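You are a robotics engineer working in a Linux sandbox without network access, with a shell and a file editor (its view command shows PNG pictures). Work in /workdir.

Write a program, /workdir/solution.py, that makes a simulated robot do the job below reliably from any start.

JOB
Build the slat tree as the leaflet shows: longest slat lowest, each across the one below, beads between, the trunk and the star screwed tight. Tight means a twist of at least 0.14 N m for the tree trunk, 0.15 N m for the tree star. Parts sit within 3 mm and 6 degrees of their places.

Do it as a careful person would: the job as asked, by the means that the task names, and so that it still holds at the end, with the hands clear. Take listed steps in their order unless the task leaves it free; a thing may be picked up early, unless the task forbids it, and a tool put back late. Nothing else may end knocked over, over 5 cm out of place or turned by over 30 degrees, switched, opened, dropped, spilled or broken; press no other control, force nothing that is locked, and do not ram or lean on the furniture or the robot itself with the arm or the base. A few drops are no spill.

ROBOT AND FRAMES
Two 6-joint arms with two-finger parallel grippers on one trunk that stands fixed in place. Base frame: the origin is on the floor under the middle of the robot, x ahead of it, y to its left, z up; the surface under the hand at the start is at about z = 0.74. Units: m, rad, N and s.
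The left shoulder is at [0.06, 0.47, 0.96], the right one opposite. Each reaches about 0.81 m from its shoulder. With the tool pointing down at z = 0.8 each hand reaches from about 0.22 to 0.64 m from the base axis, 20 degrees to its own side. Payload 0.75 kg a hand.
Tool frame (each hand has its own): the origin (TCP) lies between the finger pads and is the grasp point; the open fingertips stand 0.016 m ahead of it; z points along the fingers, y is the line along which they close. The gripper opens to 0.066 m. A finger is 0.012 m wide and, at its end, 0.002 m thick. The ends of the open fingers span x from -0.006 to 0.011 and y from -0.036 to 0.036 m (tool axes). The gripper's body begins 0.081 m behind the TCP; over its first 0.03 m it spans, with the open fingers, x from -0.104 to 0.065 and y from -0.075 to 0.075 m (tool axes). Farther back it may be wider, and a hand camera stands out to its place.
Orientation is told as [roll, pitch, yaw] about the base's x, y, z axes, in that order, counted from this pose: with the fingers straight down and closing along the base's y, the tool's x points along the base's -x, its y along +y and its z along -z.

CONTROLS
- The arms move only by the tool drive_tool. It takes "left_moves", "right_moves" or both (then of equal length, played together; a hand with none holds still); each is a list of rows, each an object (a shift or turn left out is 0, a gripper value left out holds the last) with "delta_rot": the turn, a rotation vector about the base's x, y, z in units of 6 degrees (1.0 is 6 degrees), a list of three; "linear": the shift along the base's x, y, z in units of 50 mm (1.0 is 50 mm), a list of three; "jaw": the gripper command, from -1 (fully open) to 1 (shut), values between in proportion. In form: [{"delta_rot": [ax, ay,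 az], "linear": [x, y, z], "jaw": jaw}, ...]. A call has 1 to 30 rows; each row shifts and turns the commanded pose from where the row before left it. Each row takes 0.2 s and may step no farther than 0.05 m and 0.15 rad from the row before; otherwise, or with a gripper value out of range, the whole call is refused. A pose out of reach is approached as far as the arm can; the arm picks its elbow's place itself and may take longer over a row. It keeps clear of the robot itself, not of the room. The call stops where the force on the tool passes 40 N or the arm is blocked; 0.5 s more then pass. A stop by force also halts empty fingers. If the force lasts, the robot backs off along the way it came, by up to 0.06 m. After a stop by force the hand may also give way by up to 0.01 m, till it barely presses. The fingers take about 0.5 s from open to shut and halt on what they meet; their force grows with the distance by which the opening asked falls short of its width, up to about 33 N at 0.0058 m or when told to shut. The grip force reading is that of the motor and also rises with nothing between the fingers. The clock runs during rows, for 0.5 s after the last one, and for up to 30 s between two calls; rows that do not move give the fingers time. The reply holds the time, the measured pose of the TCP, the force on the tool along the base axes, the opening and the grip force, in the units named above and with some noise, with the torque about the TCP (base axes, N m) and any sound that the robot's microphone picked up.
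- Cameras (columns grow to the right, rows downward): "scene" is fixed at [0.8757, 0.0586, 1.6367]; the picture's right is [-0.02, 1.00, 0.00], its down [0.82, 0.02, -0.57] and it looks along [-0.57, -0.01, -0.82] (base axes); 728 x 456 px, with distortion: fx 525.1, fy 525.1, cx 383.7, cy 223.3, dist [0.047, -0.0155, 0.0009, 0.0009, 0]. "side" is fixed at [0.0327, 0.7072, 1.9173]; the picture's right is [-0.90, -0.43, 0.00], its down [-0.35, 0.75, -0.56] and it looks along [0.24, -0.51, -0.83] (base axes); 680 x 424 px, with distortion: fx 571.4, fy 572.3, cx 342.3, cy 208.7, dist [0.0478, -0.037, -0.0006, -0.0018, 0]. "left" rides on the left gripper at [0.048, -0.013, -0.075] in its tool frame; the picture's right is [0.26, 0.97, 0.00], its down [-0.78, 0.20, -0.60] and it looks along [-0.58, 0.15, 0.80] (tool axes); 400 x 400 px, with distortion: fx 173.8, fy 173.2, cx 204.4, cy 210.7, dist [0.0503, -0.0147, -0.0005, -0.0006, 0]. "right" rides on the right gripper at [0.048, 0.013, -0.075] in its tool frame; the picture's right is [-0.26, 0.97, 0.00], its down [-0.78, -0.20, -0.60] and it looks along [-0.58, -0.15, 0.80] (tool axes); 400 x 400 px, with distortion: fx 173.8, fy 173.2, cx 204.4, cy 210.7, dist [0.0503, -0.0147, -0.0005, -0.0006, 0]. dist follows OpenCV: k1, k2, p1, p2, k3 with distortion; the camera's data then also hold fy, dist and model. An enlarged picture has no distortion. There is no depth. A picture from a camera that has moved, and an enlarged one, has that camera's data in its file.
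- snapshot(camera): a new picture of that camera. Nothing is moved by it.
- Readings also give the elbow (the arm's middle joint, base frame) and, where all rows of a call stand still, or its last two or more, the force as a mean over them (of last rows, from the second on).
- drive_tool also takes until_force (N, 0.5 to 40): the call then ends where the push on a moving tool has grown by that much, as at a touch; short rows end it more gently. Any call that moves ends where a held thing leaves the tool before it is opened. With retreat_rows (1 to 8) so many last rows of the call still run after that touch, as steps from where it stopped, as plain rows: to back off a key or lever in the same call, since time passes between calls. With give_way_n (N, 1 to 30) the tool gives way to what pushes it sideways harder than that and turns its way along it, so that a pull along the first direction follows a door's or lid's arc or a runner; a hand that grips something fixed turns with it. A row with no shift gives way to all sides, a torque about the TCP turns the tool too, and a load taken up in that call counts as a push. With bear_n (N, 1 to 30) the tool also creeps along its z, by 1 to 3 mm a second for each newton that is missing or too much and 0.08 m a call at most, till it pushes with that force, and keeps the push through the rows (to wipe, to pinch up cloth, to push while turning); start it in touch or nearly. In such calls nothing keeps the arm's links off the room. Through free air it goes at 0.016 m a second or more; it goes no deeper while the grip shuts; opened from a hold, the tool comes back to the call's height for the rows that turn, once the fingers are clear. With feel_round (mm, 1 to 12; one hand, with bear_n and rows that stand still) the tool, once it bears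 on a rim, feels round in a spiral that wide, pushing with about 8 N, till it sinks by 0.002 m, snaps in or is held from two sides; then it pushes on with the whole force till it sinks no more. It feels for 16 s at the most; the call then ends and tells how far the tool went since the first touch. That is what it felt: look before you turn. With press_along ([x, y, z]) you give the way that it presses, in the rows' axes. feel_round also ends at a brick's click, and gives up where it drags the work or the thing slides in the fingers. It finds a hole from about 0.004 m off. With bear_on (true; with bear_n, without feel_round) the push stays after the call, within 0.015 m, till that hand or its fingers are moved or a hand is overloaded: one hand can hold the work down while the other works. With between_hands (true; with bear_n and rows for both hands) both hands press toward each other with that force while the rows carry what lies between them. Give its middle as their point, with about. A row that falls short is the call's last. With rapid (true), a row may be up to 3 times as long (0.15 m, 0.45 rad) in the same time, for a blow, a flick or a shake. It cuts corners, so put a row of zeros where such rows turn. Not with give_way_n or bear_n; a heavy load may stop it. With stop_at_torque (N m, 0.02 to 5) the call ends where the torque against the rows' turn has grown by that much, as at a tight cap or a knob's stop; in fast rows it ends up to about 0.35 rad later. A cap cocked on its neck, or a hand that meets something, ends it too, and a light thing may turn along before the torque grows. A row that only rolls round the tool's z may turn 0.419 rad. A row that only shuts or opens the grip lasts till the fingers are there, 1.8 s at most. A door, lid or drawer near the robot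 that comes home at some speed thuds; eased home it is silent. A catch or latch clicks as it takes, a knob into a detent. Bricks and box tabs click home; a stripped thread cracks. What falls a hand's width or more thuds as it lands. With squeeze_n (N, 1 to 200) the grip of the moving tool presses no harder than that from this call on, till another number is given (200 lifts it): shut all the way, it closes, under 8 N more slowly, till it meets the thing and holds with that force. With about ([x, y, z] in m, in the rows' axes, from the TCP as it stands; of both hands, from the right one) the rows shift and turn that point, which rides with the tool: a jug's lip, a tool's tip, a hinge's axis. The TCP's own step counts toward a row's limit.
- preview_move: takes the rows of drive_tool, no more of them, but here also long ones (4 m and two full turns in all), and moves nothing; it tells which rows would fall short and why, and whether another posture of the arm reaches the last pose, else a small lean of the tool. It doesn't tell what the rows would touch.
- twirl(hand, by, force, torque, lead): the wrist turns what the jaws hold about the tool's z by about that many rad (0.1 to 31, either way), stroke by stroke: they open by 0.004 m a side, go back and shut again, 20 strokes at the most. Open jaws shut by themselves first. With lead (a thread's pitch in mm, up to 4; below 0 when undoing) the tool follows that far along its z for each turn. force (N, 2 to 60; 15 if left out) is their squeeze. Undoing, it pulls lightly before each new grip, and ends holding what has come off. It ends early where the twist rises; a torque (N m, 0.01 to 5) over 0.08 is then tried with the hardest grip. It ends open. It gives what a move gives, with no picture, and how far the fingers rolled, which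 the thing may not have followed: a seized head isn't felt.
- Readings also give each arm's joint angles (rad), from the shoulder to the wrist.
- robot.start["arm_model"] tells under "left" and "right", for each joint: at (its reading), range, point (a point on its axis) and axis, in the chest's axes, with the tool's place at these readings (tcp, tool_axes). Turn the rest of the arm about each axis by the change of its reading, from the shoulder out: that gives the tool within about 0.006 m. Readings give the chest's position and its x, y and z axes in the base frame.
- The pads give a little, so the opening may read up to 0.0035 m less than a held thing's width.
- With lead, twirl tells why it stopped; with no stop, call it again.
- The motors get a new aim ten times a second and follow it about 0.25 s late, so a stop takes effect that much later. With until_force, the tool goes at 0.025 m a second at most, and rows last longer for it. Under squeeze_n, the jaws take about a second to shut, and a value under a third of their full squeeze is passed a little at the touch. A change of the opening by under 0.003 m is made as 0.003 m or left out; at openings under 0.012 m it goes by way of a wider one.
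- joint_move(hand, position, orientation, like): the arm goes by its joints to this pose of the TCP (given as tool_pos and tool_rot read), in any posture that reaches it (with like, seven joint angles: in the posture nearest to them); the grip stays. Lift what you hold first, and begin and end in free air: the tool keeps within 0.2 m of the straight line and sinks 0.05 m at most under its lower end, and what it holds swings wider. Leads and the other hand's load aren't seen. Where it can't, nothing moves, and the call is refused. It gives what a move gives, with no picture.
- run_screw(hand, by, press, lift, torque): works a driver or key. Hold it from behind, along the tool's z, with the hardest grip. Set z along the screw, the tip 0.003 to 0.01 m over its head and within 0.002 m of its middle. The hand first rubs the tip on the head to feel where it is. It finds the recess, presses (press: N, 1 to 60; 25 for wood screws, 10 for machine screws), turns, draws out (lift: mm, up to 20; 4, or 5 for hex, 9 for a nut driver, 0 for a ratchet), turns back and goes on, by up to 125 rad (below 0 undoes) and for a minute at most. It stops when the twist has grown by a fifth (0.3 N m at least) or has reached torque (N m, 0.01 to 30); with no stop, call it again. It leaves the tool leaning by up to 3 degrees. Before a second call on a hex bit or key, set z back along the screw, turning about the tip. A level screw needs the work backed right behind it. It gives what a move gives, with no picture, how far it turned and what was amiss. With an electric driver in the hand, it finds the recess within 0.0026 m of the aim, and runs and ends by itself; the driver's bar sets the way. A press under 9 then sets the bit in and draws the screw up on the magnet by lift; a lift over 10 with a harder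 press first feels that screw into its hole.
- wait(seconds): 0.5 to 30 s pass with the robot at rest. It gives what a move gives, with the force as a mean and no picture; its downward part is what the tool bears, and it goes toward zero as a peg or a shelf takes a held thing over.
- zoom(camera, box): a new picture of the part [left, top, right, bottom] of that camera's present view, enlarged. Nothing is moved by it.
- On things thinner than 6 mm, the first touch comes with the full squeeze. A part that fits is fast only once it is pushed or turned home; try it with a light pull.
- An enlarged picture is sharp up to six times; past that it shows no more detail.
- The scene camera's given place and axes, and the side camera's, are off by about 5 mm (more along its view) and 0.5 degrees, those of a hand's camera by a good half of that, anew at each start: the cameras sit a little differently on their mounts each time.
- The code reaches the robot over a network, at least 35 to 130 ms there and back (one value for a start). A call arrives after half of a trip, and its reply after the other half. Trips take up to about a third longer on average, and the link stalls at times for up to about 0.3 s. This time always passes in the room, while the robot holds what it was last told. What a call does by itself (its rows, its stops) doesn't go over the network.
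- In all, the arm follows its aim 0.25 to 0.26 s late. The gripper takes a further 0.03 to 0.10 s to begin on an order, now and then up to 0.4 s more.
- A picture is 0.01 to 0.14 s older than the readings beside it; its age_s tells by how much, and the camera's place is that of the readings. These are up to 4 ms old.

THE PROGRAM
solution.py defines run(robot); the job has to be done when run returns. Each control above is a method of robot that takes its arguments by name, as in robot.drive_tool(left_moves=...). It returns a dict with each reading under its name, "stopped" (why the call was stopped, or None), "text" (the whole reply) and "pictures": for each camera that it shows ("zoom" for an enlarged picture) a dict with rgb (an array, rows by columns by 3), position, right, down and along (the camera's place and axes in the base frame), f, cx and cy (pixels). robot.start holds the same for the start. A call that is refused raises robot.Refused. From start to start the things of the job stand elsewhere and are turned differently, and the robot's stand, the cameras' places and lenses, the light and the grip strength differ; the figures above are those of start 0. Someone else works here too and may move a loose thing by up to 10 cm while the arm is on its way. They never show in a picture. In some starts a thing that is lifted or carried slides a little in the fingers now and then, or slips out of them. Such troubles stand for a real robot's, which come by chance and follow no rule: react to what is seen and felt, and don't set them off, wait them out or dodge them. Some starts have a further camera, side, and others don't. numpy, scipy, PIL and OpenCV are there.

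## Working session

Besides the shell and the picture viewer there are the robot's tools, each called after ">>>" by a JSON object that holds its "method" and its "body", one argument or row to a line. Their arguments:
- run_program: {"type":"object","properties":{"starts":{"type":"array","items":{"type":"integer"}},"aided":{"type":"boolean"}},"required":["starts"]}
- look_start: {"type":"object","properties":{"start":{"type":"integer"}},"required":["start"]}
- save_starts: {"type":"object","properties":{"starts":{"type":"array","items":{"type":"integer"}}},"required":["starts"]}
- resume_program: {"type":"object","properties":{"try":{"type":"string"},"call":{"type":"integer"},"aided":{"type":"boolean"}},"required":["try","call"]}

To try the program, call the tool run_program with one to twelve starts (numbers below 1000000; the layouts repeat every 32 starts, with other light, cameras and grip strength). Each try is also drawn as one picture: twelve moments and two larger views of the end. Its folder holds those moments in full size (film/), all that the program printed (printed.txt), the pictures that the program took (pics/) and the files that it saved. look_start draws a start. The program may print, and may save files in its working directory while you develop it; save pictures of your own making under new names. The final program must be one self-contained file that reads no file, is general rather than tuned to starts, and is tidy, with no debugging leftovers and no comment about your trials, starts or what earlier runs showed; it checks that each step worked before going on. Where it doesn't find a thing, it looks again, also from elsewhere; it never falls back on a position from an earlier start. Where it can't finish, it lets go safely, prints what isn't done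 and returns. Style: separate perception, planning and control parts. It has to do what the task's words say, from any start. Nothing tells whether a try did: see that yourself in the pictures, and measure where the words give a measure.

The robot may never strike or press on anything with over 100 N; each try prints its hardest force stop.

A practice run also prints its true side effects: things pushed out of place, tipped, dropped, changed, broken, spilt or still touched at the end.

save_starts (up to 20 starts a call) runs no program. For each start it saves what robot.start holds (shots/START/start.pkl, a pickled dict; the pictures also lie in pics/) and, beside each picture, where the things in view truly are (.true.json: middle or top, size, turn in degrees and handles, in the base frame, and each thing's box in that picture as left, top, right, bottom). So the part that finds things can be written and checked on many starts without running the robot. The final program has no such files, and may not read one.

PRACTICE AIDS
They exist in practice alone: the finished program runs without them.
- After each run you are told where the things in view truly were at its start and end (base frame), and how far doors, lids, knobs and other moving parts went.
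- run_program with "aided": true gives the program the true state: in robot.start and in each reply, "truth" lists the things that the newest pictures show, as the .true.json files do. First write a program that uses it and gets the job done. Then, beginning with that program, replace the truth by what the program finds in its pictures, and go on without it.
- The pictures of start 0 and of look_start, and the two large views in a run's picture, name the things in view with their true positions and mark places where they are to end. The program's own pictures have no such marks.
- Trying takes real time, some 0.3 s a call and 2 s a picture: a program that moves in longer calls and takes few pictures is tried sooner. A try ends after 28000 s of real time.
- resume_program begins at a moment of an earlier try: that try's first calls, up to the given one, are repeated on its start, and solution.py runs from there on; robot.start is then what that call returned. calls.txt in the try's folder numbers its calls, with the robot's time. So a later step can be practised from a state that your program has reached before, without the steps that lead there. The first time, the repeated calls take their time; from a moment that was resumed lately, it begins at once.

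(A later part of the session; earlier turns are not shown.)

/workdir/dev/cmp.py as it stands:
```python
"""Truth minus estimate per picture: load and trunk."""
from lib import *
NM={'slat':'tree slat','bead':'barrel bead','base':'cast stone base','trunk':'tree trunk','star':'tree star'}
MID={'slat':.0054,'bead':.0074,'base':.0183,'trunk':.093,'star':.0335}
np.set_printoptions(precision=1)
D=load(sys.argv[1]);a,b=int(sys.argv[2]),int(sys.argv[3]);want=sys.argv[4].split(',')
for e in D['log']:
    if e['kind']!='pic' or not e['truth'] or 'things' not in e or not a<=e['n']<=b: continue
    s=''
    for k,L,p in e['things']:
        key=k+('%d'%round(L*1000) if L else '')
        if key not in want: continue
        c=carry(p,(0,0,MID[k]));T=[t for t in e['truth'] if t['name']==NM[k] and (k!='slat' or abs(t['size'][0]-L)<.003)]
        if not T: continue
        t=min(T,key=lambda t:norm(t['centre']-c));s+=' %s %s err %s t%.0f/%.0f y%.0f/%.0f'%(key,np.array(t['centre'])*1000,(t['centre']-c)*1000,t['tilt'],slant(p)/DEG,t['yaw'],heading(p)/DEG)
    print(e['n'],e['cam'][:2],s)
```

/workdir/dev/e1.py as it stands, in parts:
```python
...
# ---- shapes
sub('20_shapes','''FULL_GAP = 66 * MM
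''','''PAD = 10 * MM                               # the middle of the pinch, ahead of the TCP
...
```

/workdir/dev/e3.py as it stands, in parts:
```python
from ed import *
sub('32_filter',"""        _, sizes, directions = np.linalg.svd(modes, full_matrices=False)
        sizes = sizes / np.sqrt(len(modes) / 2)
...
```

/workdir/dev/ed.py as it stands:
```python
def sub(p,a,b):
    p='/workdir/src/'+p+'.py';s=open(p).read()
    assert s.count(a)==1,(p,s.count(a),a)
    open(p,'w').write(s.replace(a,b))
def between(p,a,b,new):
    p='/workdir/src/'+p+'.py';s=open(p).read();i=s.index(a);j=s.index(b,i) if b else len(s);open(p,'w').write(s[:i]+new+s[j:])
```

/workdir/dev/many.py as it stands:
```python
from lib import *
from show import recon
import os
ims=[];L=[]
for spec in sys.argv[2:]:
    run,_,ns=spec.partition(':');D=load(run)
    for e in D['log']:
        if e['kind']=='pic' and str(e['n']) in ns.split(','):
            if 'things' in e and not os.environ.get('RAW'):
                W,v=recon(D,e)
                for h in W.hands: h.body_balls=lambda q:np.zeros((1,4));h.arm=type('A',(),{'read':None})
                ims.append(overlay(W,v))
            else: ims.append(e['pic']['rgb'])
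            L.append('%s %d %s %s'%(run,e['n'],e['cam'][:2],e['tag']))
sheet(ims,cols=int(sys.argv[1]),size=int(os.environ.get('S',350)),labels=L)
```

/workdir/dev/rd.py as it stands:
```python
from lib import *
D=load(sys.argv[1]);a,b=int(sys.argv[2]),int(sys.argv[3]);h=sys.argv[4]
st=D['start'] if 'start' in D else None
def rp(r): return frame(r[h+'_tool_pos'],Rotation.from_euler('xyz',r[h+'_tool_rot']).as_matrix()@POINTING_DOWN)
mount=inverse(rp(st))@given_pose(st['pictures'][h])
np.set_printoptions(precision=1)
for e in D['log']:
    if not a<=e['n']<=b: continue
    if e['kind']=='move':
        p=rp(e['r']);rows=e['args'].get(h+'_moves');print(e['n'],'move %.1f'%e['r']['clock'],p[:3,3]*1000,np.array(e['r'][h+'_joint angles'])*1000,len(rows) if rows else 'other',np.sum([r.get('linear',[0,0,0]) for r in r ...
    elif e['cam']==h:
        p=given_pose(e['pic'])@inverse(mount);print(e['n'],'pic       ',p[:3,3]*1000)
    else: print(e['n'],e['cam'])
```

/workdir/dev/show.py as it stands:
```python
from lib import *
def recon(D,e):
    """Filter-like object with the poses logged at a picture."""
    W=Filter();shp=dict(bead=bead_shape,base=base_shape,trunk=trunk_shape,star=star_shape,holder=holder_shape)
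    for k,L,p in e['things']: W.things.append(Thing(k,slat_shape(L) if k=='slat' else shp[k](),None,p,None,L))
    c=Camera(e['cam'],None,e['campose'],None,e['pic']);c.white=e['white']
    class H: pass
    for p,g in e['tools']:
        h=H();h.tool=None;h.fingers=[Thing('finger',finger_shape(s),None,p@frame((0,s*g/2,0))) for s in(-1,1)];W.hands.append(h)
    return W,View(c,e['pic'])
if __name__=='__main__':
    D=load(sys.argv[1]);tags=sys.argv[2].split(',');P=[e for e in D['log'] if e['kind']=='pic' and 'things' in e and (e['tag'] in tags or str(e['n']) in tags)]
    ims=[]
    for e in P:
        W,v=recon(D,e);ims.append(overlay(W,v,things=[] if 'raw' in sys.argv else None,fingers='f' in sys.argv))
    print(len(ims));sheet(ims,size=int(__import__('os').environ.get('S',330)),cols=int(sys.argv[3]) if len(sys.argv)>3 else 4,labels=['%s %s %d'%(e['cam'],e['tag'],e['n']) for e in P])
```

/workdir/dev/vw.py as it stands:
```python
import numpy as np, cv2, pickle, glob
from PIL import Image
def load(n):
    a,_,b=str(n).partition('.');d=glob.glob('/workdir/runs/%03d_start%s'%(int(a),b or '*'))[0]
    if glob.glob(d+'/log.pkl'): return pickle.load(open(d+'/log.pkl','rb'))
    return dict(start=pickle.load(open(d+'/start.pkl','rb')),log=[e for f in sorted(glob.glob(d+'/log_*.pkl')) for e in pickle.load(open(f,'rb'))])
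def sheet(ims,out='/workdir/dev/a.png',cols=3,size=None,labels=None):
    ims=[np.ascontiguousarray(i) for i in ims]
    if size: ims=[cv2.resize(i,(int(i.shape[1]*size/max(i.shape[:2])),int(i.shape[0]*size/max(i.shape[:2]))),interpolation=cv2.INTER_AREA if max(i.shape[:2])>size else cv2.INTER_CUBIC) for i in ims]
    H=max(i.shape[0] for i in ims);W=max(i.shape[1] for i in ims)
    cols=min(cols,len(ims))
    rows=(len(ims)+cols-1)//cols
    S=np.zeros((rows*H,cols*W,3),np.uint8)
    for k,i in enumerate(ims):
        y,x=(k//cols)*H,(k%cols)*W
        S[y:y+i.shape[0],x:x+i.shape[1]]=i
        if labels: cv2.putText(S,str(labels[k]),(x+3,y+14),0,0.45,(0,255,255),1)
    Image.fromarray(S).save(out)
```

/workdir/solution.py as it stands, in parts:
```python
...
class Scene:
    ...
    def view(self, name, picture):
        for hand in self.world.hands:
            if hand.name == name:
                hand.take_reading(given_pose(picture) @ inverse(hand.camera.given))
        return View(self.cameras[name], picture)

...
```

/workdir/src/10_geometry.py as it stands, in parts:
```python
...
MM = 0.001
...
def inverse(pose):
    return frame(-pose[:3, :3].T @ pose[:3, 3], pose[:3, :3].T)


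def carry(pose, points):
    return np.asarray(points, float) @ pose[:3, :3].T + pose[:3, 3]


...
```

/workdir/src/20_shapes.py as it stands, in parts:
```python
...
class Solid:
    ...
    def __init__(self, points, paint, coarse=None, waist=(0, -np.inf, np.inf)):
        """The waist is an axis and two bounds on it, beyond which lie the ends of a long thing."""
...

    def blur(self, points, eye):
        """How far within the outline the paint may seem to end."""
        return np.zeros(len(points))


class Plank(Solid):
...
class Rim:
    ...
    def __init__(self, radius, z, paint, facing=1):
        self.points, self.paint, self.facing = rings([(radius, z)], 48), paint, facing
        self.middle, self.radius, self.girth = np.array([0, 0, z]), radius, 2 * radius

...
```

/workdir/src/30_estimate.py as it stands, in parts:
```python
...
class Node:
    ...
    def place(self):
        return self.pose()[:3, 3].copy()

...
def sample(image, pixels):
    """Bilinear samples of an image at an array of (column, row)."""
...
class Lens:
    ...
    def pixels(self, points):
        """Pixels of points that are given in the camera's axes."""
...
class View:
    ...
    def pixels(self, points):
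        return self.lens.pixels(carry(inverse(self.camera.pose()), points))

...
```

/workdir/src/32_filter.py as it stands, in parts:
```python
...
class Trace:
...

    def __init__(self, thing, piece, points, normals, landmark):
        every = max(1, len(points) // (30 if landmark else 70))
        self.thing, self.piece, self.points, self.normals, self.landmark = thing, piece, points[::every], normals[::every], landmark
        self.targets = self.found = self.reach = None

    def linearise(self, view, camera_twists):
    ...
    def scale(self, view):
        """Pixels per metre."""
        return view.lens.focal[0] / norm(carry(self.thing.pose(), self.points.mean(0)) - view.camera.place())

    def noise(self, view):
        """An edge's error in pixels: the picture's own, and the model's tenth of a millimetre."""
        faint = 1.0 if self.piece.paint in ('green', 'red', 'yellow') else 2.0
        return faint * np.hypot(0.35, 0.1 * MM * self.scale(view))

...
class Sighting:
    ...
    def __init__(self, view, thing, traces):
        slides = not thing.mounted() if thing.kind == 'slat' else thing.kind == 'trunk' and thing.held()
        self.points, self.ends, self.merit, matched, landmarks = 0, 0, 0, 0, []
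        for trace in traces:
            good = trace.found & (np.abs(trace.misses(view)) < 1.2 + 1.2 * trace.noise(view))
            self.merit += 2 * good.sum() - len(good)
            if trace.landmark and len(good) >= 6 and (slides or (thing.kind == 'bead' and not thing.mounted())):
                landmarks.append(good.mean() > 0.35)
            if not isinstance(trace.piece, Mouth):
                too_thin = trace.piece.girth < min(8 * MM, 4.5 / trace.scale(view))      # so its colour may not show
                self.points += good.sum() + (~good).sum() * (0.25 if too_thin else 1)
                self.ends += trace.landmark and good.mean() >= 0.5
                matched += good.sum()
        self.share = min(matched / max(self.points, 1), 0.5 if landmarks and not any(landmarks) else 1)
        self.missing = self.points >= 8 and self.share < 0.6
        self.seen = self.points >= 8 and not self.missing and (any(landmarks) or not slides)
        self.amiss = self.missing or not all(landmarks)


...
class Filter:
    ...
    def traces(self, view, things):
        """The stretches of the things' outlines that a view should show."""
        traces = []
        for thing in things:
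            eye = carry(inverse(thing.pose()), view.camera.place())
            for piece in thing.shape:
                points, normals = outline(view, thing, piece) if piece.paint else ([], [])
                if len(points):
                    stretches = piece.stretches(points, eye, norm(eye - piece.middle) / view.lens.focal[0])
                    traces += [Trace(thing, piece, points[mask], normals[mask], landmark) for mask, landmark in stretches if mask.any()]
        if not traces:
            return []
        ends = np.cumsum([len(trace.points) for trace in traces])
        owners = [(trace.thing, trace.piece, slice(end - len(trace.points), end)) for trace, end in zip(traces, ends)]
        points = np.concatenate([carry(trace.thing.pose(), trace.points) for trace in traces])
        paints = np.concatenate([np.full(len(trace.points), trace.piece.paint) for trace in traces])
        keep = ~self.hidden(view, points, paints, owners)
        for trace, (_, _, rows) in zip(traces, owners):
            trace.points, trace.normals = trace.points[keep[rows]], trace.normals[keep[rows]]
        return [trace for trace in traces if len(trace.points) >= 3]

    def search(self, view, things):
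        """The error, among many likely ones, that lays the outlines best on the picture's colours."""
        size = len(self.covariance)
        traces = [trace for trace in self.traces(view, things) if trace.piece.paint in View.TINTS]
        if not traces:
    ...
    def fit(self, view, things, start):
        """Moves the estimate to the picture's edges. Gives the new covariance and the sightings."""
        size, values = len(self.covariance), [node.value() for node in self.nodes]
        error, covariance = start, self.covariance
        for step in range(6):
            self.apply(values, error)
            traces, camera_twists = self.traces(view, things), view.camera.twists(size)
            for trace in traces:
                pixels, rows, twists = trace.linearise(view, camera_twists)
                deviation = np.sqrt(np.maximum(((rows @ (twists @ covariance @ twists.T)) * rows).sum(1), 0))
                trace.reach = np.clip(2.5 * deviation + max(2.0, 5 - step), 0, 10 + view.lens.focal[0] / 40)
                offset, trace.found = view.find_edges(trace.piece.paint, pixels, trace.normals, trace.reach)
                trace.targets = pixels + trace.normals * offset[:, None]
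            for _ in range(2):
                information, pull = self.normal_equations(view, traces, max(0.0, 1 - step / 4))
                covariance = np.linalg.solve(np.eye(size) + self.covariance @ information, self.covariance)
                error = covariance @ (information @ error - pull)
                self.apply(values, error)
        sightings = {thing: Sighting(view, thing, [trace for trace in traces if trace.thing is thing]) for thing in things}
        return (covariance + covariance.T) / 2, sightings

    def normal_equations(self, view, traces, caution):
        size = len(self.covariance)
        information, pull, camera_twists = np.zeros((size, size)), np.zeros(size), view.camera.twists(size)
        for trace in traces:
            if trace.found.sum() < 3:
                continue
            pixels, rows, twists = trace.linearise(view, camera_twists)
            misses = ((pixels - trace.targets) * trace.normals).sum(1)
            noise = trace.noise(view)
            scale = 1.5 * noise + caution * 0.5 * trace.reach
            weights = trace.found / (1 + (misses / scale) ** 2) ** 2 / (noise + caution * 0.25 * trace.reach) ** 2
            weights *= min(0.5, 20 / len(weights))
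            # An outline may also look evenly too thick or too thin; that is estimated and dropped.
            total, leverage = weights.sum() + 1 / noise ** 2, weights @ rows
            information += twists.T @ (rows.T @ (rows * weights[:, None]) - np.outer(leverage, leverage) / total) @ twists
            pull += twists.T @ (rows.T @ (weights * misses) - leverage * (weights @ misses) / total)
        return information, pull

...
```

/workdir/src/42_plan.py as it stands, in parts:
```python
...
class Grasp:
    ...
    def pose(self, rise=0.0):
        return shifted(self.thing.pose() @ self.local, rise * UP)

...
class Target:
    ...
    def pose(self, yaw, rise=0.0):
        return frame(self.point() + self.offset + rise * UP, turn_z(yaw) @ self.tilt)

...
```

```bash
cd /workdir; f(){ awk -v a=$2 -v b=$3 '$1+0>=a && $1+0<=b' runs/025_start$1/trace.txt | cut -c1-130; }; f 52 95 240 | grep -v press; cd dev; python cmp.py 25.52 150 236 trunk,base
```

```text
  95   161    . ri 0.7mm 0.2deg ho9 ba9 sl7 0.1s
 105   176    . ri 0.9mm 0.1deg ho9 ba9 sl7 sl9 sl9? sl7? sl6? 0.2s
 105   176  set_trunk
 105   176   pick G(right trunk lean15 off0 c0.13)
 108   181    . ri 0.5mm 0.1deg ho9 sl9 st9 tr9 sl8! sl9 0.2s
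 109   181    . riz 2.0mm 0.1deg ho9 tr9 0.1s
 111   185    . ri 0.3mm 0.1deg ho9 st9 tr9 sl9 0.2s
 115   192    holds (True, 0.0046)
 117   194    . ri 0.2mm 0.1deg ho9 st9 tr9 sl9 0.2s
 118   194    . riz 0.1mm 0.1deg ho9 be9 st9 tr9 0.1s
 118   194    = ('gap 4.6', 'in hand', '[ 0.3 -0.2 -0.1]', '[ 0.   0.4 -0. ]')
 118   194   hold_down left base -1.42 0.977
 121   200    . le 1.9mm 0.3deg ho9 BA1 sl9 sl9 SL4 be9 BE0 be9 BE5 be7 0.7s
 121   200      again BA1(-85)
 122   200    . lez 0.2mm 0.2deg BA1 be8 be9 be7 0.2s
 122   200      again BA2(-74)
 122   200    . le 0.1mm 0.0deg ho9 BA1 sl9 sl9 SL4 be9 BE0 be9 BE4 be7 0.7s
 122   200    SETBACK the base is not where it was
 122   200  recover 0
 122   200   put_aside right
 124   211   look_again
 128   216    . sc 0.3mm 0.0deg ho9 SL0 be9 be9 be9 be9 be9 st8 tr9 sl9? 0.4s
 128   216    . si 0.8mm 0.0deg ho9 sl8? sl9? be9 be9 be9 be9 be9 st8 tr9 sl9? ba9 0.2s
 129   216    . scz 0.2mm 0.0deg ho9 SL0 be9 be9 be9 be9 be9 st9 tr9 ba9 0.5s
 130   216    . scz 0.2mm 0.0deg ho9 tr9 sl9 ba9 0.2s
 131   216    . scz 0.1mm 0.0deg ho9 be9 be9 be9 be9 st9 tr9 sl9 ba9 0.3s
 132   216    . scz 0.0mm 0.0deg tr9 sl9 0.1s
 132   216    = holder(3,4) slat140(3,3) slat90(3,3) bead(3,4) bead(3,4) bead(3,4) bead(3,4) bead(3,4) star(3,3) trunk(3,4) slat16
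 132   216  place_base
 132   216   pick G(left base lean15 off0 c0.13)
 135   228    . le 2.7mm 0.4deg ho9 be9 be9 be7 be9 st8 ba9 0.2s
 136   228    . lez 0.8mm 0.1deg ba7 0.1s
 138   230    . le 0.4mm 0.1deg ho9 be9 be9 st9 ba8 0.3s
 144   239    holds (True, 0.0069)
 146   241    . le 0.2mm 0.0deg be7 be9 ba9 0.1s
 147   241    . lez 0.0mm 0.0deg  0.1s
 147   241    = ('gap 6.9', 'in hand', '[ 1.2  0.7 -1.3]', '[-0.5 -1.   0.1]')
 147   241   set_down left
 149   243    . le 0.3mm 0.1deg ho8 be8 st9 ba9 0.1s
 158   257    . le 0.3mm 0.1deg ho9 BE5 be9 be7 st9 ba9 0.3s
 158   257  set_trunk
 158   257   hold_down left base -1.42 0.977
 161   265    . le 0.9mm 0.1deg ho9 sl9 sl8 be9 be9 be9 be9 be9 tr9 ba8 0.2s
 162   265    . lez 1.1mm 0.2deg be9 be9 ba8 0.1s
 168   276    . le 0.6mm 0.3deg ho9 be9 be9 tr9 ba9 0.2s
 169   276    . lez 0.6mm 0.2deg be9 BE5 BA3 0.3s
 169   276      again ba7(27)
 169   276   thread right base 0.0025
 171   279    . ri 0.5mm 0.1deg ho9 sl7 be9 be9 st9 tr7 sl6? SL0 ba9 0.4s
 172   279    . riz 0.3mm 0.1deg tr7 ba8 0.1s
 175   285    . lez 0.3mm 0.0deg be9 BE5 tr6 ba7 0.2s
 176   285    . scz 0.2mm 0.0deg SL4 SL1 tr9 ba9 0.3s
 177   285    . siz 6.2mm 0.2deg ho9 SL5 SL1 be9 be9 be9 tr9 SL5 SL3 SL4 ba9 1.1s
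 178   285    . riz 0.2mm 0.1deg TR5 ba6 0.2s
 178   285      again tr6(21)
 178   285      again tr7(59)
 180   289    . lez 0.1mm 0.0deg be9 BE5 TR0 ba8 0.3s
 183   294    line_up (True, '[ 0.6  0.8 -4.8]')
 188   300    . riz 0.2mm 0.1deg tr7 ba9 0.1s
 189   300    . lez 0.1mm 0.0deg be9 BE5 tr6 ba8 0.2s
 189   300    enter (np.False_, '[-5.1 -0.9  0.1]')
 193   307    . lez 0.1mm 0.0deg be9 BE5 TR3 ba6 0.3s
 194   307    . scz 0.1mm 0.0deg SL4 SL1 tr9 ba9 0.4s
 195   307    . siz 0.6mm 0.0deg ho9 SL4 SL1 be9 be9 be9 tr9 SL5 SL3 SL2 ba9 0.9s
 196   307    . riz 0.3mm 0.1deg TR0 ba9 0.2s
 196   307      again tr7(43)
 198   312    . lez 0.0mm 0.0deg be9 BE5 TR0 ba8 0.3s
 201   316    line_up (False, '[-1.  -1.9 -8. ]')
 204   321    . lez 0.0mm 0.0deg be9 BE5 TR0 ba8 0.3s
 205   321    . scz 0.0mm 0.0deg SL5 SL1 TR3 ba8 0.3s
 206   321    . siz 0.1mm 0.0deg ho9 SL4 SL1 be9 be9 be9 TR5 SL5 SL0 SL0 ba9 0.6s
 207   321    . riz 0.1mm 0.1deg TR5 ba9 0.1s
 207   321      again tr7(51)
 207   321      again TR5(48)
 207   321      again TR4(-3)
 208   321    . ri 0.5mm 0.1deg ho9 sl7 be9 be9 tr7 ba9 0.2s
 210   324    . lez 0.0mm 0.0deg be9 BE5 TR0 ba9 0.3s
 212   328    line_up (True, '[-0.3 -0.5 -4.7]')
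 217   334    . riz 0.1mm 0.0deg tr7 ba8 0.1s
 218   334    . lez 0.0mm 0.0deg be9 BE5 TR4 ba9 0.3s
 218   334    enter (np.False_, '[-1.2  2.8 -1.3]')
 222   340    . lez 0.0mm 0.0deg be9 BE5 TR5 ba8 0.3s
 223   340    . scz 0.0mm 0.0deg SL4 SL0 TR5 ba9 0.4s
 224   340    . siz 0.2mm 0.0deg ho9 SL5 SL0 be9 be9 be9 tr8 SL5 SL0 SL0 ba9 0.8s
 225   340    . riz 0.2mm 0.2deg TR0 ba7 0.2s
 225   340      again TR5(61)
 225   340      again TR5(63)
 225   340      again TR2(-24)
 227   344    . lez 0.0mm 0.0deg be9 BE5 TR0 ba9 0.3s
 228   346    line_up (True, '[ 0.5 -0.4 -3.8]')
 233   352    . riz 0.1mm 0.0deg TR5 ba9 0.2s
 233   352      again tr7(51)
 233   352      again tr6(25)
 233   352      again tr7(24)
 234   352    . lez 0.0mm 0.0deg be9 BE5 ba9 0.2s
 235   352    . ri 0.2mm 0.1deg ho9 sl6? be9 be9 tr7 ba9 0.2s
 235   352    enter (np.False_, '[ 2.3  7.1 -0.2]')
 236   355    SETBACK the trunk does not go over its pin
 236   355  recover 2
 239   362   put_aside right
 239   362    set_down right
158 le  trunk [507. -88. 865.] err [-3.6  5.2  0.1] t0/0 y-144/30 base [336. -37. 758.] err [-3.1  2.2 -0.3] t0/0 y27/-60
161 le  trunk [507. -88. 864.] err [-3.8  4.3  0. ] t0/0 y-144/30 base [336. -37. 758.] err [-2.9  2.  -0.3] t0/0 y27/-60
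162 le  trunk [507. -88. 864.] err [-3.7  4.6 -0.2] t0/0 y-144/30 base [336. -37. 758.] err [-3.2  2.3 -0.4] t0/0 y27/-60
168 le  trunk [507. -88. 864.] err [-3.7  4.5  0.2] t0/0 y-143/30 base [336. -37. 758.] err [-3.   2.3 -0.4] t0/0 y27/-60
169 le  trunk [507. -88. 864.] err [-3.7  4.5  0.2] t0/0 y-143/30 base [336. -37. 758.] err [-4.6  7.9 -0.4] t0/0 y27/-60
171 ri  trunk [364. -47. 904.] err [-4.1  2.6  0.1] t0/0 y-129/45 base [336. -37. 758.] err [-3.2  3.  -0.4] t0/0 y27/-60
172 ri  trunk [364. -47. 904.] err [-4.   2.7  0.3] t0/0 y-129/45 base [336. -37. 758.] err [-3.5  2.5 -0.4] t0/0 y27/-60
175 le  trunk [336. -37. 883.] err [-3.7  3.2  0. ] t0/0 y-129/45 base [336. -37. 758.] err [-3.5  2.6 -0.4] t0/0 y27/-60
176 sc  trunk [336. -37. 883.] err [-3.4  3.5  0.6] t0/0 y-129/45 base [336. -37. 758.] err [-3.5  2.8 -0.4] t0/0 y27/-60
177 si  trunk [336. -37. 883.] err [-3.3  3.8  0.6] t0/0 y-129/45 base [336. -37. 758.] err [-3.5  3.2 -0.4] t0/0 y27/-60
178 ri  trunk [336. -37. 882.] err [-6.8  1.5 -0.5] t0/4 y-129/45 base [336. -37. 758.] err [-3.5  3.1 -0.4] t0/0 y27/-60
180 le  trunk [328. -42. 870.] err [-6.4  0.9 -0.5] t1/3 y-128/45 base [336. -37. 758.] err [-3.5  3.1 -0.4] t0/0 y27/-60
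188 ri  trunk [331. -35. 870.] err [-5.   3.2  0.8] t1/2 y-123/45 base [336. -37. 758.] err [-3.9  2.8 -0.4] t0/0 y27/-60
189 le  trunk [331. -35. 870.] err [-4.7  3.3  0.4] t1/2 y-123/45 base [336. -37. 758.] err [-3.7  2.8 -0.4] t0/0 y27/-60
193 le  trunk [337. -37. 884.] err [-3.8  4.2  0.4] t1/0 y-123/45 base [336. -37. 758.] err [-3.7  2.9 -0.4] t0/0 y27/-60
194 sc  trunk [337. -37. 884.] err [-3.3  3.8 -0.5] t1/0 y-123/45 base [336. -37. 758.] err [-3.5  3.  -0.4] t0/0 y27/-60
195 si  trunk [337. -37. 884.] err [-3.3  3.8 -0.5] t1/0 y-123/45 base [336. -37. 758.] err [-3.5  3.1 -0.4] t0/0 y27/-60
196 ri  trunk [337. -37. 883.] err [-6.9  0.9 -0.9] t1/5 y-123/45 base [336. -37. 758.] err [-3.5  3.1 -0.4] t0/0 y27/-60
198 le  trunk [330. -45. 870.] err [-6.   1.1 -0.8] t2/4 y-123/45 base [336. -37. 758.] err [-3.5  3.1 -0.4] t0/0 y27/-60
204 le  trunk [335. -38. 876.] err [-6.1  1.6 -0.6] t4/2 y-122/45 base [336. -37. 758.] err [-3.5  3.1 -0.4] t0/0 y27/-60
205 sc  trunk [335. -37. 876.] err [-6.1  2.6 -0.6] t4/2 y-122/45 base [336. -37. 758.] err [-3.4  3.1 -0.4] t0/0 y27/-60
206 si  trunk [335. -37. 876.] err [-6.1  2.6 -0.6] t4/2 y-122/45 base [336. -37. 758.] err [-3.4  3.1 -0.4] t0/0 y27/-60
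207 ri  trunk [335. -37. 877.] err [-6.5  2.3  0.8] t4/2 y-122/45 base [336. -37. 758.] err [-3.4  3.1 -0.4] t0/0 y27/-60
208 ri  trunk [335. -37. 877.] err [-6.5  2.6  0.9] t4/1 y-122/45 base [336. -37. 758.] err [-3.3  3.  -0.4] t0/0 y27/-60
210 le  trunk [336. -34. 878.] err [-5.5  2.7  0.2] t4/1 y-122/45 base [336. -37. 758.] err [-3.3  3.  -0.4] t0/0 y27/-60
217 ri  trunk [340. -28. 870.] err [-3.9  3.1  2.1] t5/5 y-120/45 base [336. -37. 758.] err [-3.5  3.  -0.4] t0/0 y27/-60
218 le  trunk [340. -28. 870.] err [-3.9  3.1  2.1] t5/5 y-120/45 base [336. -37. 758.] err [-3.5  3.  -0.4] t0/0 y27/-60
222 le  trunk [334. -40. 882.] err [-3.5  4.2  1.7] t1/1 y-120/45 base [336. -37. 758.] err [-3.5  3.1 -0.4] t0/0 y27/-60
223 sc  trunk [334. -39. 882.] err [-3.4  5.2  1.7] t1/1 y-120/45 base [336. -37. 758.] err [-3.4  3.  -0.4] t0/0 y27/-60
224 si  trunk [334. -39. 882.] err [-3.5  5.3  1.2] t1/1 y-120/45 base [336. -37. 758.] err [-3.4  3.1 -0.4] t0/0 y27/-60
225 ri  trunk [334. -39. 882.] err [-4.2  5.3  2.2] t1/1 y-120/45 base [336. -37. 758.] err [-3.5  3.1 -0.4] t0/0 y27/-60
227 le  trunk [334. -38. 877.] err [-2.8  5.5  1.3] t1/1 y-120/45 base [336. -37. 758.] err [-3.5  3.1 -0.4] t0/0 y27/-60
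233 ri  trunk [338. -30. 870.] err [-5.2  3.   1.9] t1/1 y-119/45 base [336. -37. 758.] err [-3.7  3.  -0.4] t0/0 y27/-60
234 le  trunk [338. -30. 870.] err [-5.6  2.7  0.7] t1/1 y-119/45 base [336. -37. 758.] err [-3.6  3.  -0.5] t0/0 y27/-60
235 ri  trunk [338. -30. 870.] err [-4.3  3.6  0.7] t1/1 y-119/45 base [336. -37. 758.] err [-3.4  3.  -0.5] t0/0 y27/-60
```

```bash
cd /workdir/dev; S=400 python many.py 4 25.52:169,171,172,175,178,180,196,225
```

```text
(no output)
```

View /workdir/dev/a.png

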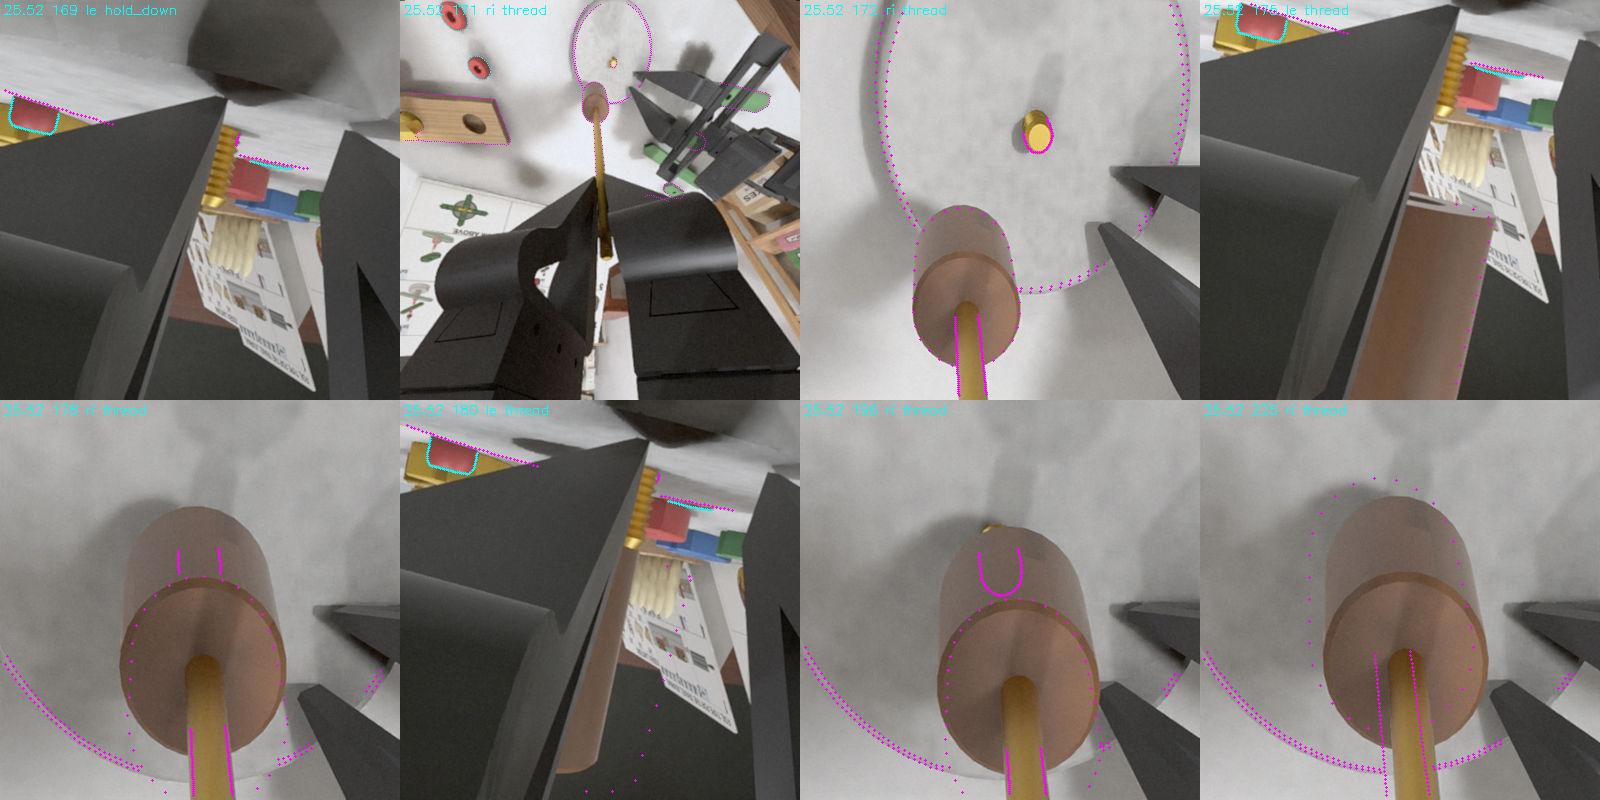

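```bash
cd /workdir/dev; python - <<'E'
from ed import *
sub('32_filter','''    def __init__(self, thing, piece, points, normals, landmark):
        every = max(1, len(points) // (30 if landmark else 70))
        self.thing, self.piece, self.points, self.normals, self.landmark = thing, piece, points[::every], normals[::every], landmark
        self.targets = self.found = self.reach = None
''','''    def __init__(self, thing, piece, points, normals, landmark):
        every = max(1, len(points) // (30 if landmark else 70))
        self.thing, self.piece, self.points, self.normals, self.landmark = thing, piece, points[::every], normals[::every], landmark
        self.blur = self.targets = self.found = self.reach = None
''')
sub('32_filter','''1.2 + 1.2 * trace.noise(view))''','''1.2 + 1.2 * trace.noise(view) + trace.blur)''')
sub('32_filter','''            trace.points, trace.normals = trace.points[keep[rows]], trace.normals[keep[rows]]
        return [trace for trace in traces if len(trace.points) >= 3]
''','''            trace.points, trace.normals = trace.points[keep[rows]], trace.normals[keep[rows]]
        traces = [trace for trace in traces if len(trace.points) >= 3]
        for trace in traces:
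            eye = carry(inverse(trace.thing.pose()), view.camera.place())
            trace.blur = trace.scale(view) * trace.piece.blur(trace.points, eye) if isinstance(trace.piece, Plank) else 0.0
        return traces
''')
sub('32_filter',"trace.reach = np.clip(2.5 * deviation + max(2.0, 5 - step), 0,","trace.reach = np.clip(2.5 * deviation + max(2.0, 5 - step) + trace.blur, 0,")
sub('32_filter','''            scale = 1.5 * noise + caution * 0.5 * trace.reach
            weights = trace.found / (1 + (misses / scale) ** 2) ** 2 / (noise + caution * 0.25 * trace.reach) ** 2
''','''            vagueness = np.hypot(noise, trace.blur) + caution * 0.25 * trace.reach
            weights = trace.found / (1 + (misses / (1.5 * vagueness + caution * 0.125 * trace.reach)) ** 2) ** 2 / vagueness ** 2
''')
sub('20_shapes','''
    def blur(self, points, eye):
        """How far within the outline the paint may seem to end."""
        return np.zeros(len(points))
''','')
sub('20_shapes','''    def blur(self, points, eye):
        sides''','''    def blur(self, points, eye):
        """How far within the outline the paint may seem to end."""
        sides''')
E
cat > co.py <<'E'
from lib import *
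from show import recon
for run in sys.argv[1:]:
    D=load(run);I=[];O=[]
    for e in D['log']:
        if e['kind']!='pic' or 'things' not in e or e['cam']!='right' or e['n']>200 or e['tag'] not in('thread','pick','regrip'): continue
        W,v=recon(D,e)
        for h in W.hands: h.body_balls=lambda q:np.zeros((1,4));h.arm=type('A',(),{'read':None})
        for t in W.traces(v,[t for t in W.things if t.kind=='trunk' and t.place()[2]>.76]):
            if t.piece.paint!='brown': continue
            px=v.pixels(carry(t.thing.pose(),t.points));k=max(2.5,t.scale(v)*1.2*MM)
            for L,s in((I,-k),(O,k)):
                c=np.log(sample(v.smooth,px+s*t.normals)+6);L.append(np.c_[c[:,0]-c[:,1],c[:,1]-c[:,2]])
    I=np.vstack(I);O=np.vstack(O);print(run,'in a',np.percentile(I[:,0],[10,30,50]),'b',np.percentile(I[:,1],[10,30,50]),'out a',np.percentile(O[:,0],[50,80]),'b',np.percentile(O[:,1],[50,80]))
E
python co.py 25.45 25.46 25.49 25.50 25.51 25.52 25.53 25.54 25.56 25.57 25.58 25.60; cd ..;  f(){ awk -v a=$2 -v b=$3 '$1+0>=a && $1+0<=b' runs/025_start$1/trace.txt | cut -c1-130; }; f 56 88 160 | grep -v press
```

```text
25.45 in a [0.14 0.18 0.23] b [0.07 0.11 0.15] out a [0.02 0.17] b [0.01 0.15]
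25.46 in a [0.11 0.13 0.17] b [0.05 0.08 0.11] out a [0.   0.03] b [0.01 0.02]
25.49 in a [0.11 0.15 0.19] b [0.05 0.08 0.12] out a [0.01 0.03] b [0.01 0.03]
25.50 in a [0.15 0.19 0.26] b [0.1  0.13 0.19] out a [0.02 0.05] b [0.02 0.05]
25.51 in a [0.13 0.16 0.22] b [0.08 0.11 0.16] out a [0.01 0.04] b [0.01 0.04]
25.52 in a [0.11 0.24 0.28] b [0.07 0.17 0.21] out a [0.03 0.21] b [0.04 0.26]
25.53 in a [0.11 0.14 0.19] b [0.05 0.08 0.12] out a [0.   0.03] b [-0.    0.02]
25.54 in a [0.13 0.17 0.23] b [0.08 0.11 0.17] out a [0.   0.18] b [0.01 0.23]
25.56 in a [0.23 0.3  0.31] b [0.15 0.21 0.22] out a [0.04 0.07] b [0.03 0.05]
25.57 in a [0.09 0.12 0.15] b [0.05 0.08 0.11] out a [-0.01  0.  ] b [0.01 0.02]
25.58 in a [0.12 0.15 0.18] b [0.05 0.08 0.1 ] out a [0.   0.02] b [-0.    0.01]
25.60 in a [0.1  0.13 0.16] b [0.05 0.09 0.12] out a [0.01 0.03] b [0.01 0.03]
  89   154    holds (True, 0.0047)
  91   156    . ri 0.2mm 0.1deg ho9 sl7 tr8 0.1s
  91   156    = ('gap 4.7', 'in hand', '[-1.8 -0.5  3.3]', '[ 0.2 -1.6 -0.2]')
  91   156   hold_down left base -1.48 0.977
  94   162    . le 3.9mm 0.9deg ho9 ba9 be9 be9 be9 be9 tr9 st9 0.2s
  95   162    . lez 0.8mm 0.3deg BA3 be9 be9 0.2s
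  95   162      again ba7(75)
 102   175    . le 1.1mm 0.1deg ho9 ba7 be9 be9 be9 st9 0.3s
 103   175    . lez 0.8mm 0.2deg ba8 BE4 0.2s
 103   175   thread right base 0.0025
 105   180    . ri 0.7mm 0.3deg ho9 sl9? sl9? sl9? sl9? tr9 0.2s
 106   180    . lez 0.9mm 0.2deg ba9 be9 be9 tr7 0.1s
 109   186    . lez 0.1mm 0.0deg ba8 TR0 0.2s
 110   186    . scz 0.5mm 0.0deg ba9 tr9 0.1s
 112   188    . lez 0.1mm 0.0deg ba9 TR4 0.2s
 115   192    line_up (True, '[-0.9 -0.8 -4.1]')
 120   198    . lez 0.0mm 0.0deg ba9 0.1s
 121   198    . ri 0.6mm 0.2deg ho9 ba9 sl9? sl9? sl9? tr9 0.2s
 121   198    enter (np.False_, '[ 2.5  6.4 -0.8]')
 125   205    . lez 0.0mm 0.0deg ba9 tr9 0.1s
 126   205    . scz 0.2mm 0.0deg ba9 tr9 0.1s
 128   207    . lez 0.0mm 0.0deg ba9 tr7 0.1s
 129   209    line_up (True, '[ 0.   0.4 -4.9]')
 134   215    . lez 0.0mm 0.0deg ba9 0.2s
 135   215    . ri 0.2mm 0.1deg ho9 ba8 sl9? sl8? sl9? tr9 0.2s
 135   215    enter (np.False_, '[ 4.4  6.2 -1.2]')
 139   222    . lez 0.0mm 0.0deg ba9 tr7 0.1s
 140   222    . scz 0.1mm 0.0deg ba9 tr9 0.1s
 142   224    . lez 0.0mm 0.0deg ba9 tr7 0.1s
 143   226    line_up (True, '[-0.4  0.6 -4.2]')
 148   232    . lez 0.0mm 0.0deg ba9 0.1s
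 149   232    . ri 0.1mm 0.1deg ho9 ba9 sl9? sl8? tr9 0.2s
 149   232    enter (False, '[ 1.7  5.4 -2.6]')
 153   239    . lez 0.1mm 0.0deg ba9 tr6 0.1s
 154   239    . scz 0.2mm 0.0deg ba9 tr9 0.1s
 156   242    . lez 0.0mm 0.0deg ba8 tr7 0.1s
 160   248    line_up (False, '[ 1.1  0.7 -1.8]')
 160   248    SETBACK the trunk does not go over its pin
 160   248  recover 1
```

```bash
cd /workdir; f(){ awk -v a=$2 -v b=$3 '$1+0>=a && $1+0<=b' runs/025_start$1/trace.txt | cut -c1-130; }; f 56 76 88; f 56 112 150 | grep -E "press|enter|line";  f 56 160 215 | grep -v " \. "; cd dev; python cmp.py 25.56 103 150 trunk,base; python rd.py 25.56 110 120 right;  S=400 python many.py 4 25.56:105,109,112,120,121,125,128,134
```

```text
  78   135    . le 0.8mm 0.2deg ho9 ba9 be9 be9 be9 0.2s
  78   135  set_trunk
  79   139   pick G(right trunk lean43 off0 c0.38)
  82   145    . ri 0.3mm 0.1deg sl9 sl9 tr9 0.1s
  83   145    . riz 0.3mm 0.1deg tr8 0.1s
  85   148    . ri 0.3mm 0.0deg ho9 sl6 tr9 0.1s
 115   192    line_up (True, '[-0.9 -0.8 -4.1]')
 116   194    press right [-0.  -0.  -8.1] lag [-1.5 -2.5 -3.9] z 776.4
 117   195    press right [-0. -0. -3.] lag [-2.2 -2.8 -6.9] z 776.4
 118   197    press right [-0. -0. -3.] lag [-2.9 -3.8 -9.6] z 776.2
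 119   198    press right [-0. -0. -3.] lag [ -3.3  -5.  -12.5] z 776.2
 121   198    enter (np.False_, '[ 2.5  6.4 -0.8]')
 129   209    line_up (True, '[ 0.   0.4 -4.9]')
 130   211    press right [-0.  -0.  -8.9] lag [-2.5 -2.9 -4.4] z 776.9
 131   212    press right [-0. -0. -3.] lag [-2.8 -3.1 -6.2] z 775.7
 132   214    press right [-0. -0. -3.] lag [-3.2 -3.9 -8.8] z 775.4
 133   215    press right [-0. -0. -3.] lag [ -4.5  -4.8 -12. ] z 775.7
 135   215    enter (np.False_, '[ 4.4  6.2 -1.2]')
 143   226    line_up (True, '[-0.4  0.6 -4.2]')
 144   228    press right [-0.  -0.  -8.2] lag [-0.5 -1.7 -3.1] z 775.6
 145   229    press right [-0. -0. -3.] lag [-1.1 -2.5 -5.6] z 775.2
 146   231    press right [-0. -0. -3.] lag [-1.7 -3.7 -8.7] z 775.4
 147   232    press right [-0. -0. -3.] lag [ -2.3  -4.5 -11.3] z 775.0
 149   232    enter (False, '[ 1.7  5.4 -2.6]')
 160   248    line_up (False, '[ 1.1  0.7 -1.8]')
 160   248    SETBACK the trunk does not go over its pin
 160   248  recover 1
 163   254   put_aside right
 165   264   look_again
 167   269    inspect_top
 173   269    = holder(3,4) base(3,4) slat165(3,3) slat115(3,3) slat65(3,3) slat90(3,3) slat190(3,3) bead(3,4) bead(3,4) bead(3,3)
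 173   269  set_trunk
 173   269   hold_down left base -1.49 0.977
 182   290    press left [ -0.3   3.6 -12. ] lag [ -3.6   5.3 -10.2] z 781.1
 183   292    press left [ -0.3   3.6 -12. ] lag [ -6.7  10.2 -22. ] z 781.0
 185   292      again ba9(43)
 185   292   thread right base 0.0025
 197   309    line_up (True, '[-0.9 -0.2 -2.3]')
 198   311    press right [-0.  -0.  -6.3] lag [-0.6 -1.9 -4.6] z 777.1
 199   312    press right [-0. -0. -3.] lag [-0.8 -2.3 -5.8] z 775.3
 200   314    press right [-0. -0. -3.] lag [-1.3 -3.1 -8.8] z 775.3
 201   316    press right [-0. -0. -3.] lag [ -2.3  -4.4 -11.4] z 775.0
 202   316    enter (np.False_, '[ 3.5  2.5 -1.2]')
 210   326    line_up (True, '[ 0.3  0.6 -3. ]')
 211   328    press right [-0. -0. -7.] lag [-0.7  0.6 -1.4] z 774.0
 212   329    press right [-0. -0. -3.] lag [-0.2  1.1 -1.2] z 770.7
 213   329    enter (True, '[-0.3 -0.3 -5.7]')
 214   331    press right [-0. -0. -3.] lag [ 1.9 -1.  -1.4] z 767.9
 215   332    press right [-0. -0. -3.] lag [ 1.7 -1.4 -4.3] z 767.9
103 le  base [335. -39. 758.] err [-6.5  1.5 -0.4] t0/0 y-28/-60 trunk [612. -61. 876.] err [-9.2  1.8  1.5] t1/1 y174/36
105 ri  base [335. -39. 758.] err [-6.4  1.4 -0.4] t0/0 y-28/-60 trunk [358. -40. 905.] err [-7.4  1.8  1.4] t1/0 y-163/60
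106 le  base [335. -39. 758.] err [-6.4  1.3 -0.4] t0/0 y-28/-61 trunk [358. -40. 905.] err [-7.2  1.9  0.5] t1/1 y-163/60
109 le  base [335. -39. 758.] err [-6.5  1.2 -0.4] t0/0 y-28/-61 trunk [334. -40. 882.] err [-7.5  2.   1.1] t1/0 y-162/60
110 sc  base [335. -39. 758.] err [-6.4  1.7 -0.3] t0/0 y-28/-61 trunk [334. -40. 881.] err [-7.3  2.8 -0.2] t1/1 y-162/60
112 le  base [335. -39. 758.] err [-6.4  1.7 -0.3] t0/0 y-28/-61 trunk [334. -39. 876.] err [-7.   2.8  0.6] t1/1 y-163/60
120 le  base [335. -39. 758.] err [-6.4  1.7 -0.4] t0/0 y-28/-61 trunk [339. -31. 870.] err [-8.6  1.2  0.8] t2/1 y-165/60
121 ri  base [335. -39. 758.] err [-7.1  2.1 -0.4] t0/0 y-28/-60 trunk [339. -31. 870.] err [-6.8  2.5  1.4] t2/1 y-165/60
125 le  base [335. -39. 758.] err [-7.1  2.1 -0.4] t0/0 y-28/-60 trunk [334. -41. 880.] err [-6.8  2.4  1.5] t1/1 y-165/60
126 sc  base [335. -39. 758.] err [-6.8  1.8 -0.4] t0/0 y-28/-60 trunk [334. -41. 880.] err [-6.8  1.7  1.5] t1/1 y-165/60
128 le  base [335. -39. 758.] err [-6.8  1.8 -0.4] t0/0 y-28/-60 trunk [336. -38. 877.] err [-6.4  2.3  1.2] t1/1 y-165/60
134 le  base [335. -39. 758.] err [-6.8  1.8 -0.4] t0/0 y-28/-60 trunk [341. -32. 870.] err [-7.7  1.1  1.3] t1/1 y-165/59
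135 ri  base [335. -39. 758.] err [-7.1  1.7 -0.4] t0/0 y-28/-60 trunk [341. -32. 870.] err [-6.3  2.   1.7] t1/1 y-165/60
139 le  base [335. -39. 758.] err [-7.1  1.7 -0.4] t0/0 y-28/-60 trunk [334. -36. 883.] err [-7.1  2.2  1.2] t1/1 y-165/60
140 sc  base [335. -39. 758.] err [-6.9  1.8 -0.4] t0/0 y-28/-60 trunk [334. -36. 883.] err [-7.   2.3  1.1] t1/1 y-165/60
142 le  base [335. -39. 758.] err [-6.9  1.8 -0.4] t0/0 y-28/-60 trunk [336. -36. 879.] err [-6.5  2.8  1.6] t1/1 y-165/60
148 le  base [335. -39. 758.] err [-6.8  1.8 -0.4] t0/0 y-28/-60 trunk [338. -32. 870.] err [-8.5 -1.   3. ] t2/2 y-166/60
149 ri  base [335. -39. 758.] err [-7.   1.9 -0.4] t0/0 y-28/-60 trunk [338. -32. 870.] err [-6.6  1.6  3.1] t2/1 y-167/60
110 scene
111 move 187.6 [337.1 -47.1 932. ] [ 967.  216.    0. 1890.  176.  363. -155.] 4 [-0.9  3.9 -3.8]
112 left
113 move 189.4 [337.6 -46.6 926.7] [ 967.  229.    0. 1890.  178.  358. -159.] 4 [ 1.3  1.9 -2. ]
114 move 190.9 [339.2 -44.3 930. ] [ 967.  229.    0. 1878.  173.  363. -154.] 4 [1.5 2.2 2.4]
115 move 192.1 [339.3 -44.1 930.1] [ 967.  229.    0. 1878.  173.  363. -154.] 3 [-0.8 -0.6 -2. ]
116 move 194.0 [340.8 -41.6 925.9] [ 967.  243.    0. 1878.  182.  340. -162.] 6 [ 0.   0.  -8.1]
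117 move 195.4 [341.5 -41.2 925.9] [ 967.  243.    0. 1880.  188.  332. -171.] 4 [ 0.  0. -3.]
118 move 196.9 [342.2 -40.2 925.6] [ 967.  246.    0. 1881.  192.  319. -173.] 4 [ 0.  0. -3.]
119 move 198.4 [342.6 -38.9 925.5] [ 967.  248.    0. 1881.  197.  309. -178.] 4 [ 0.  0. -3.]
120 left
```

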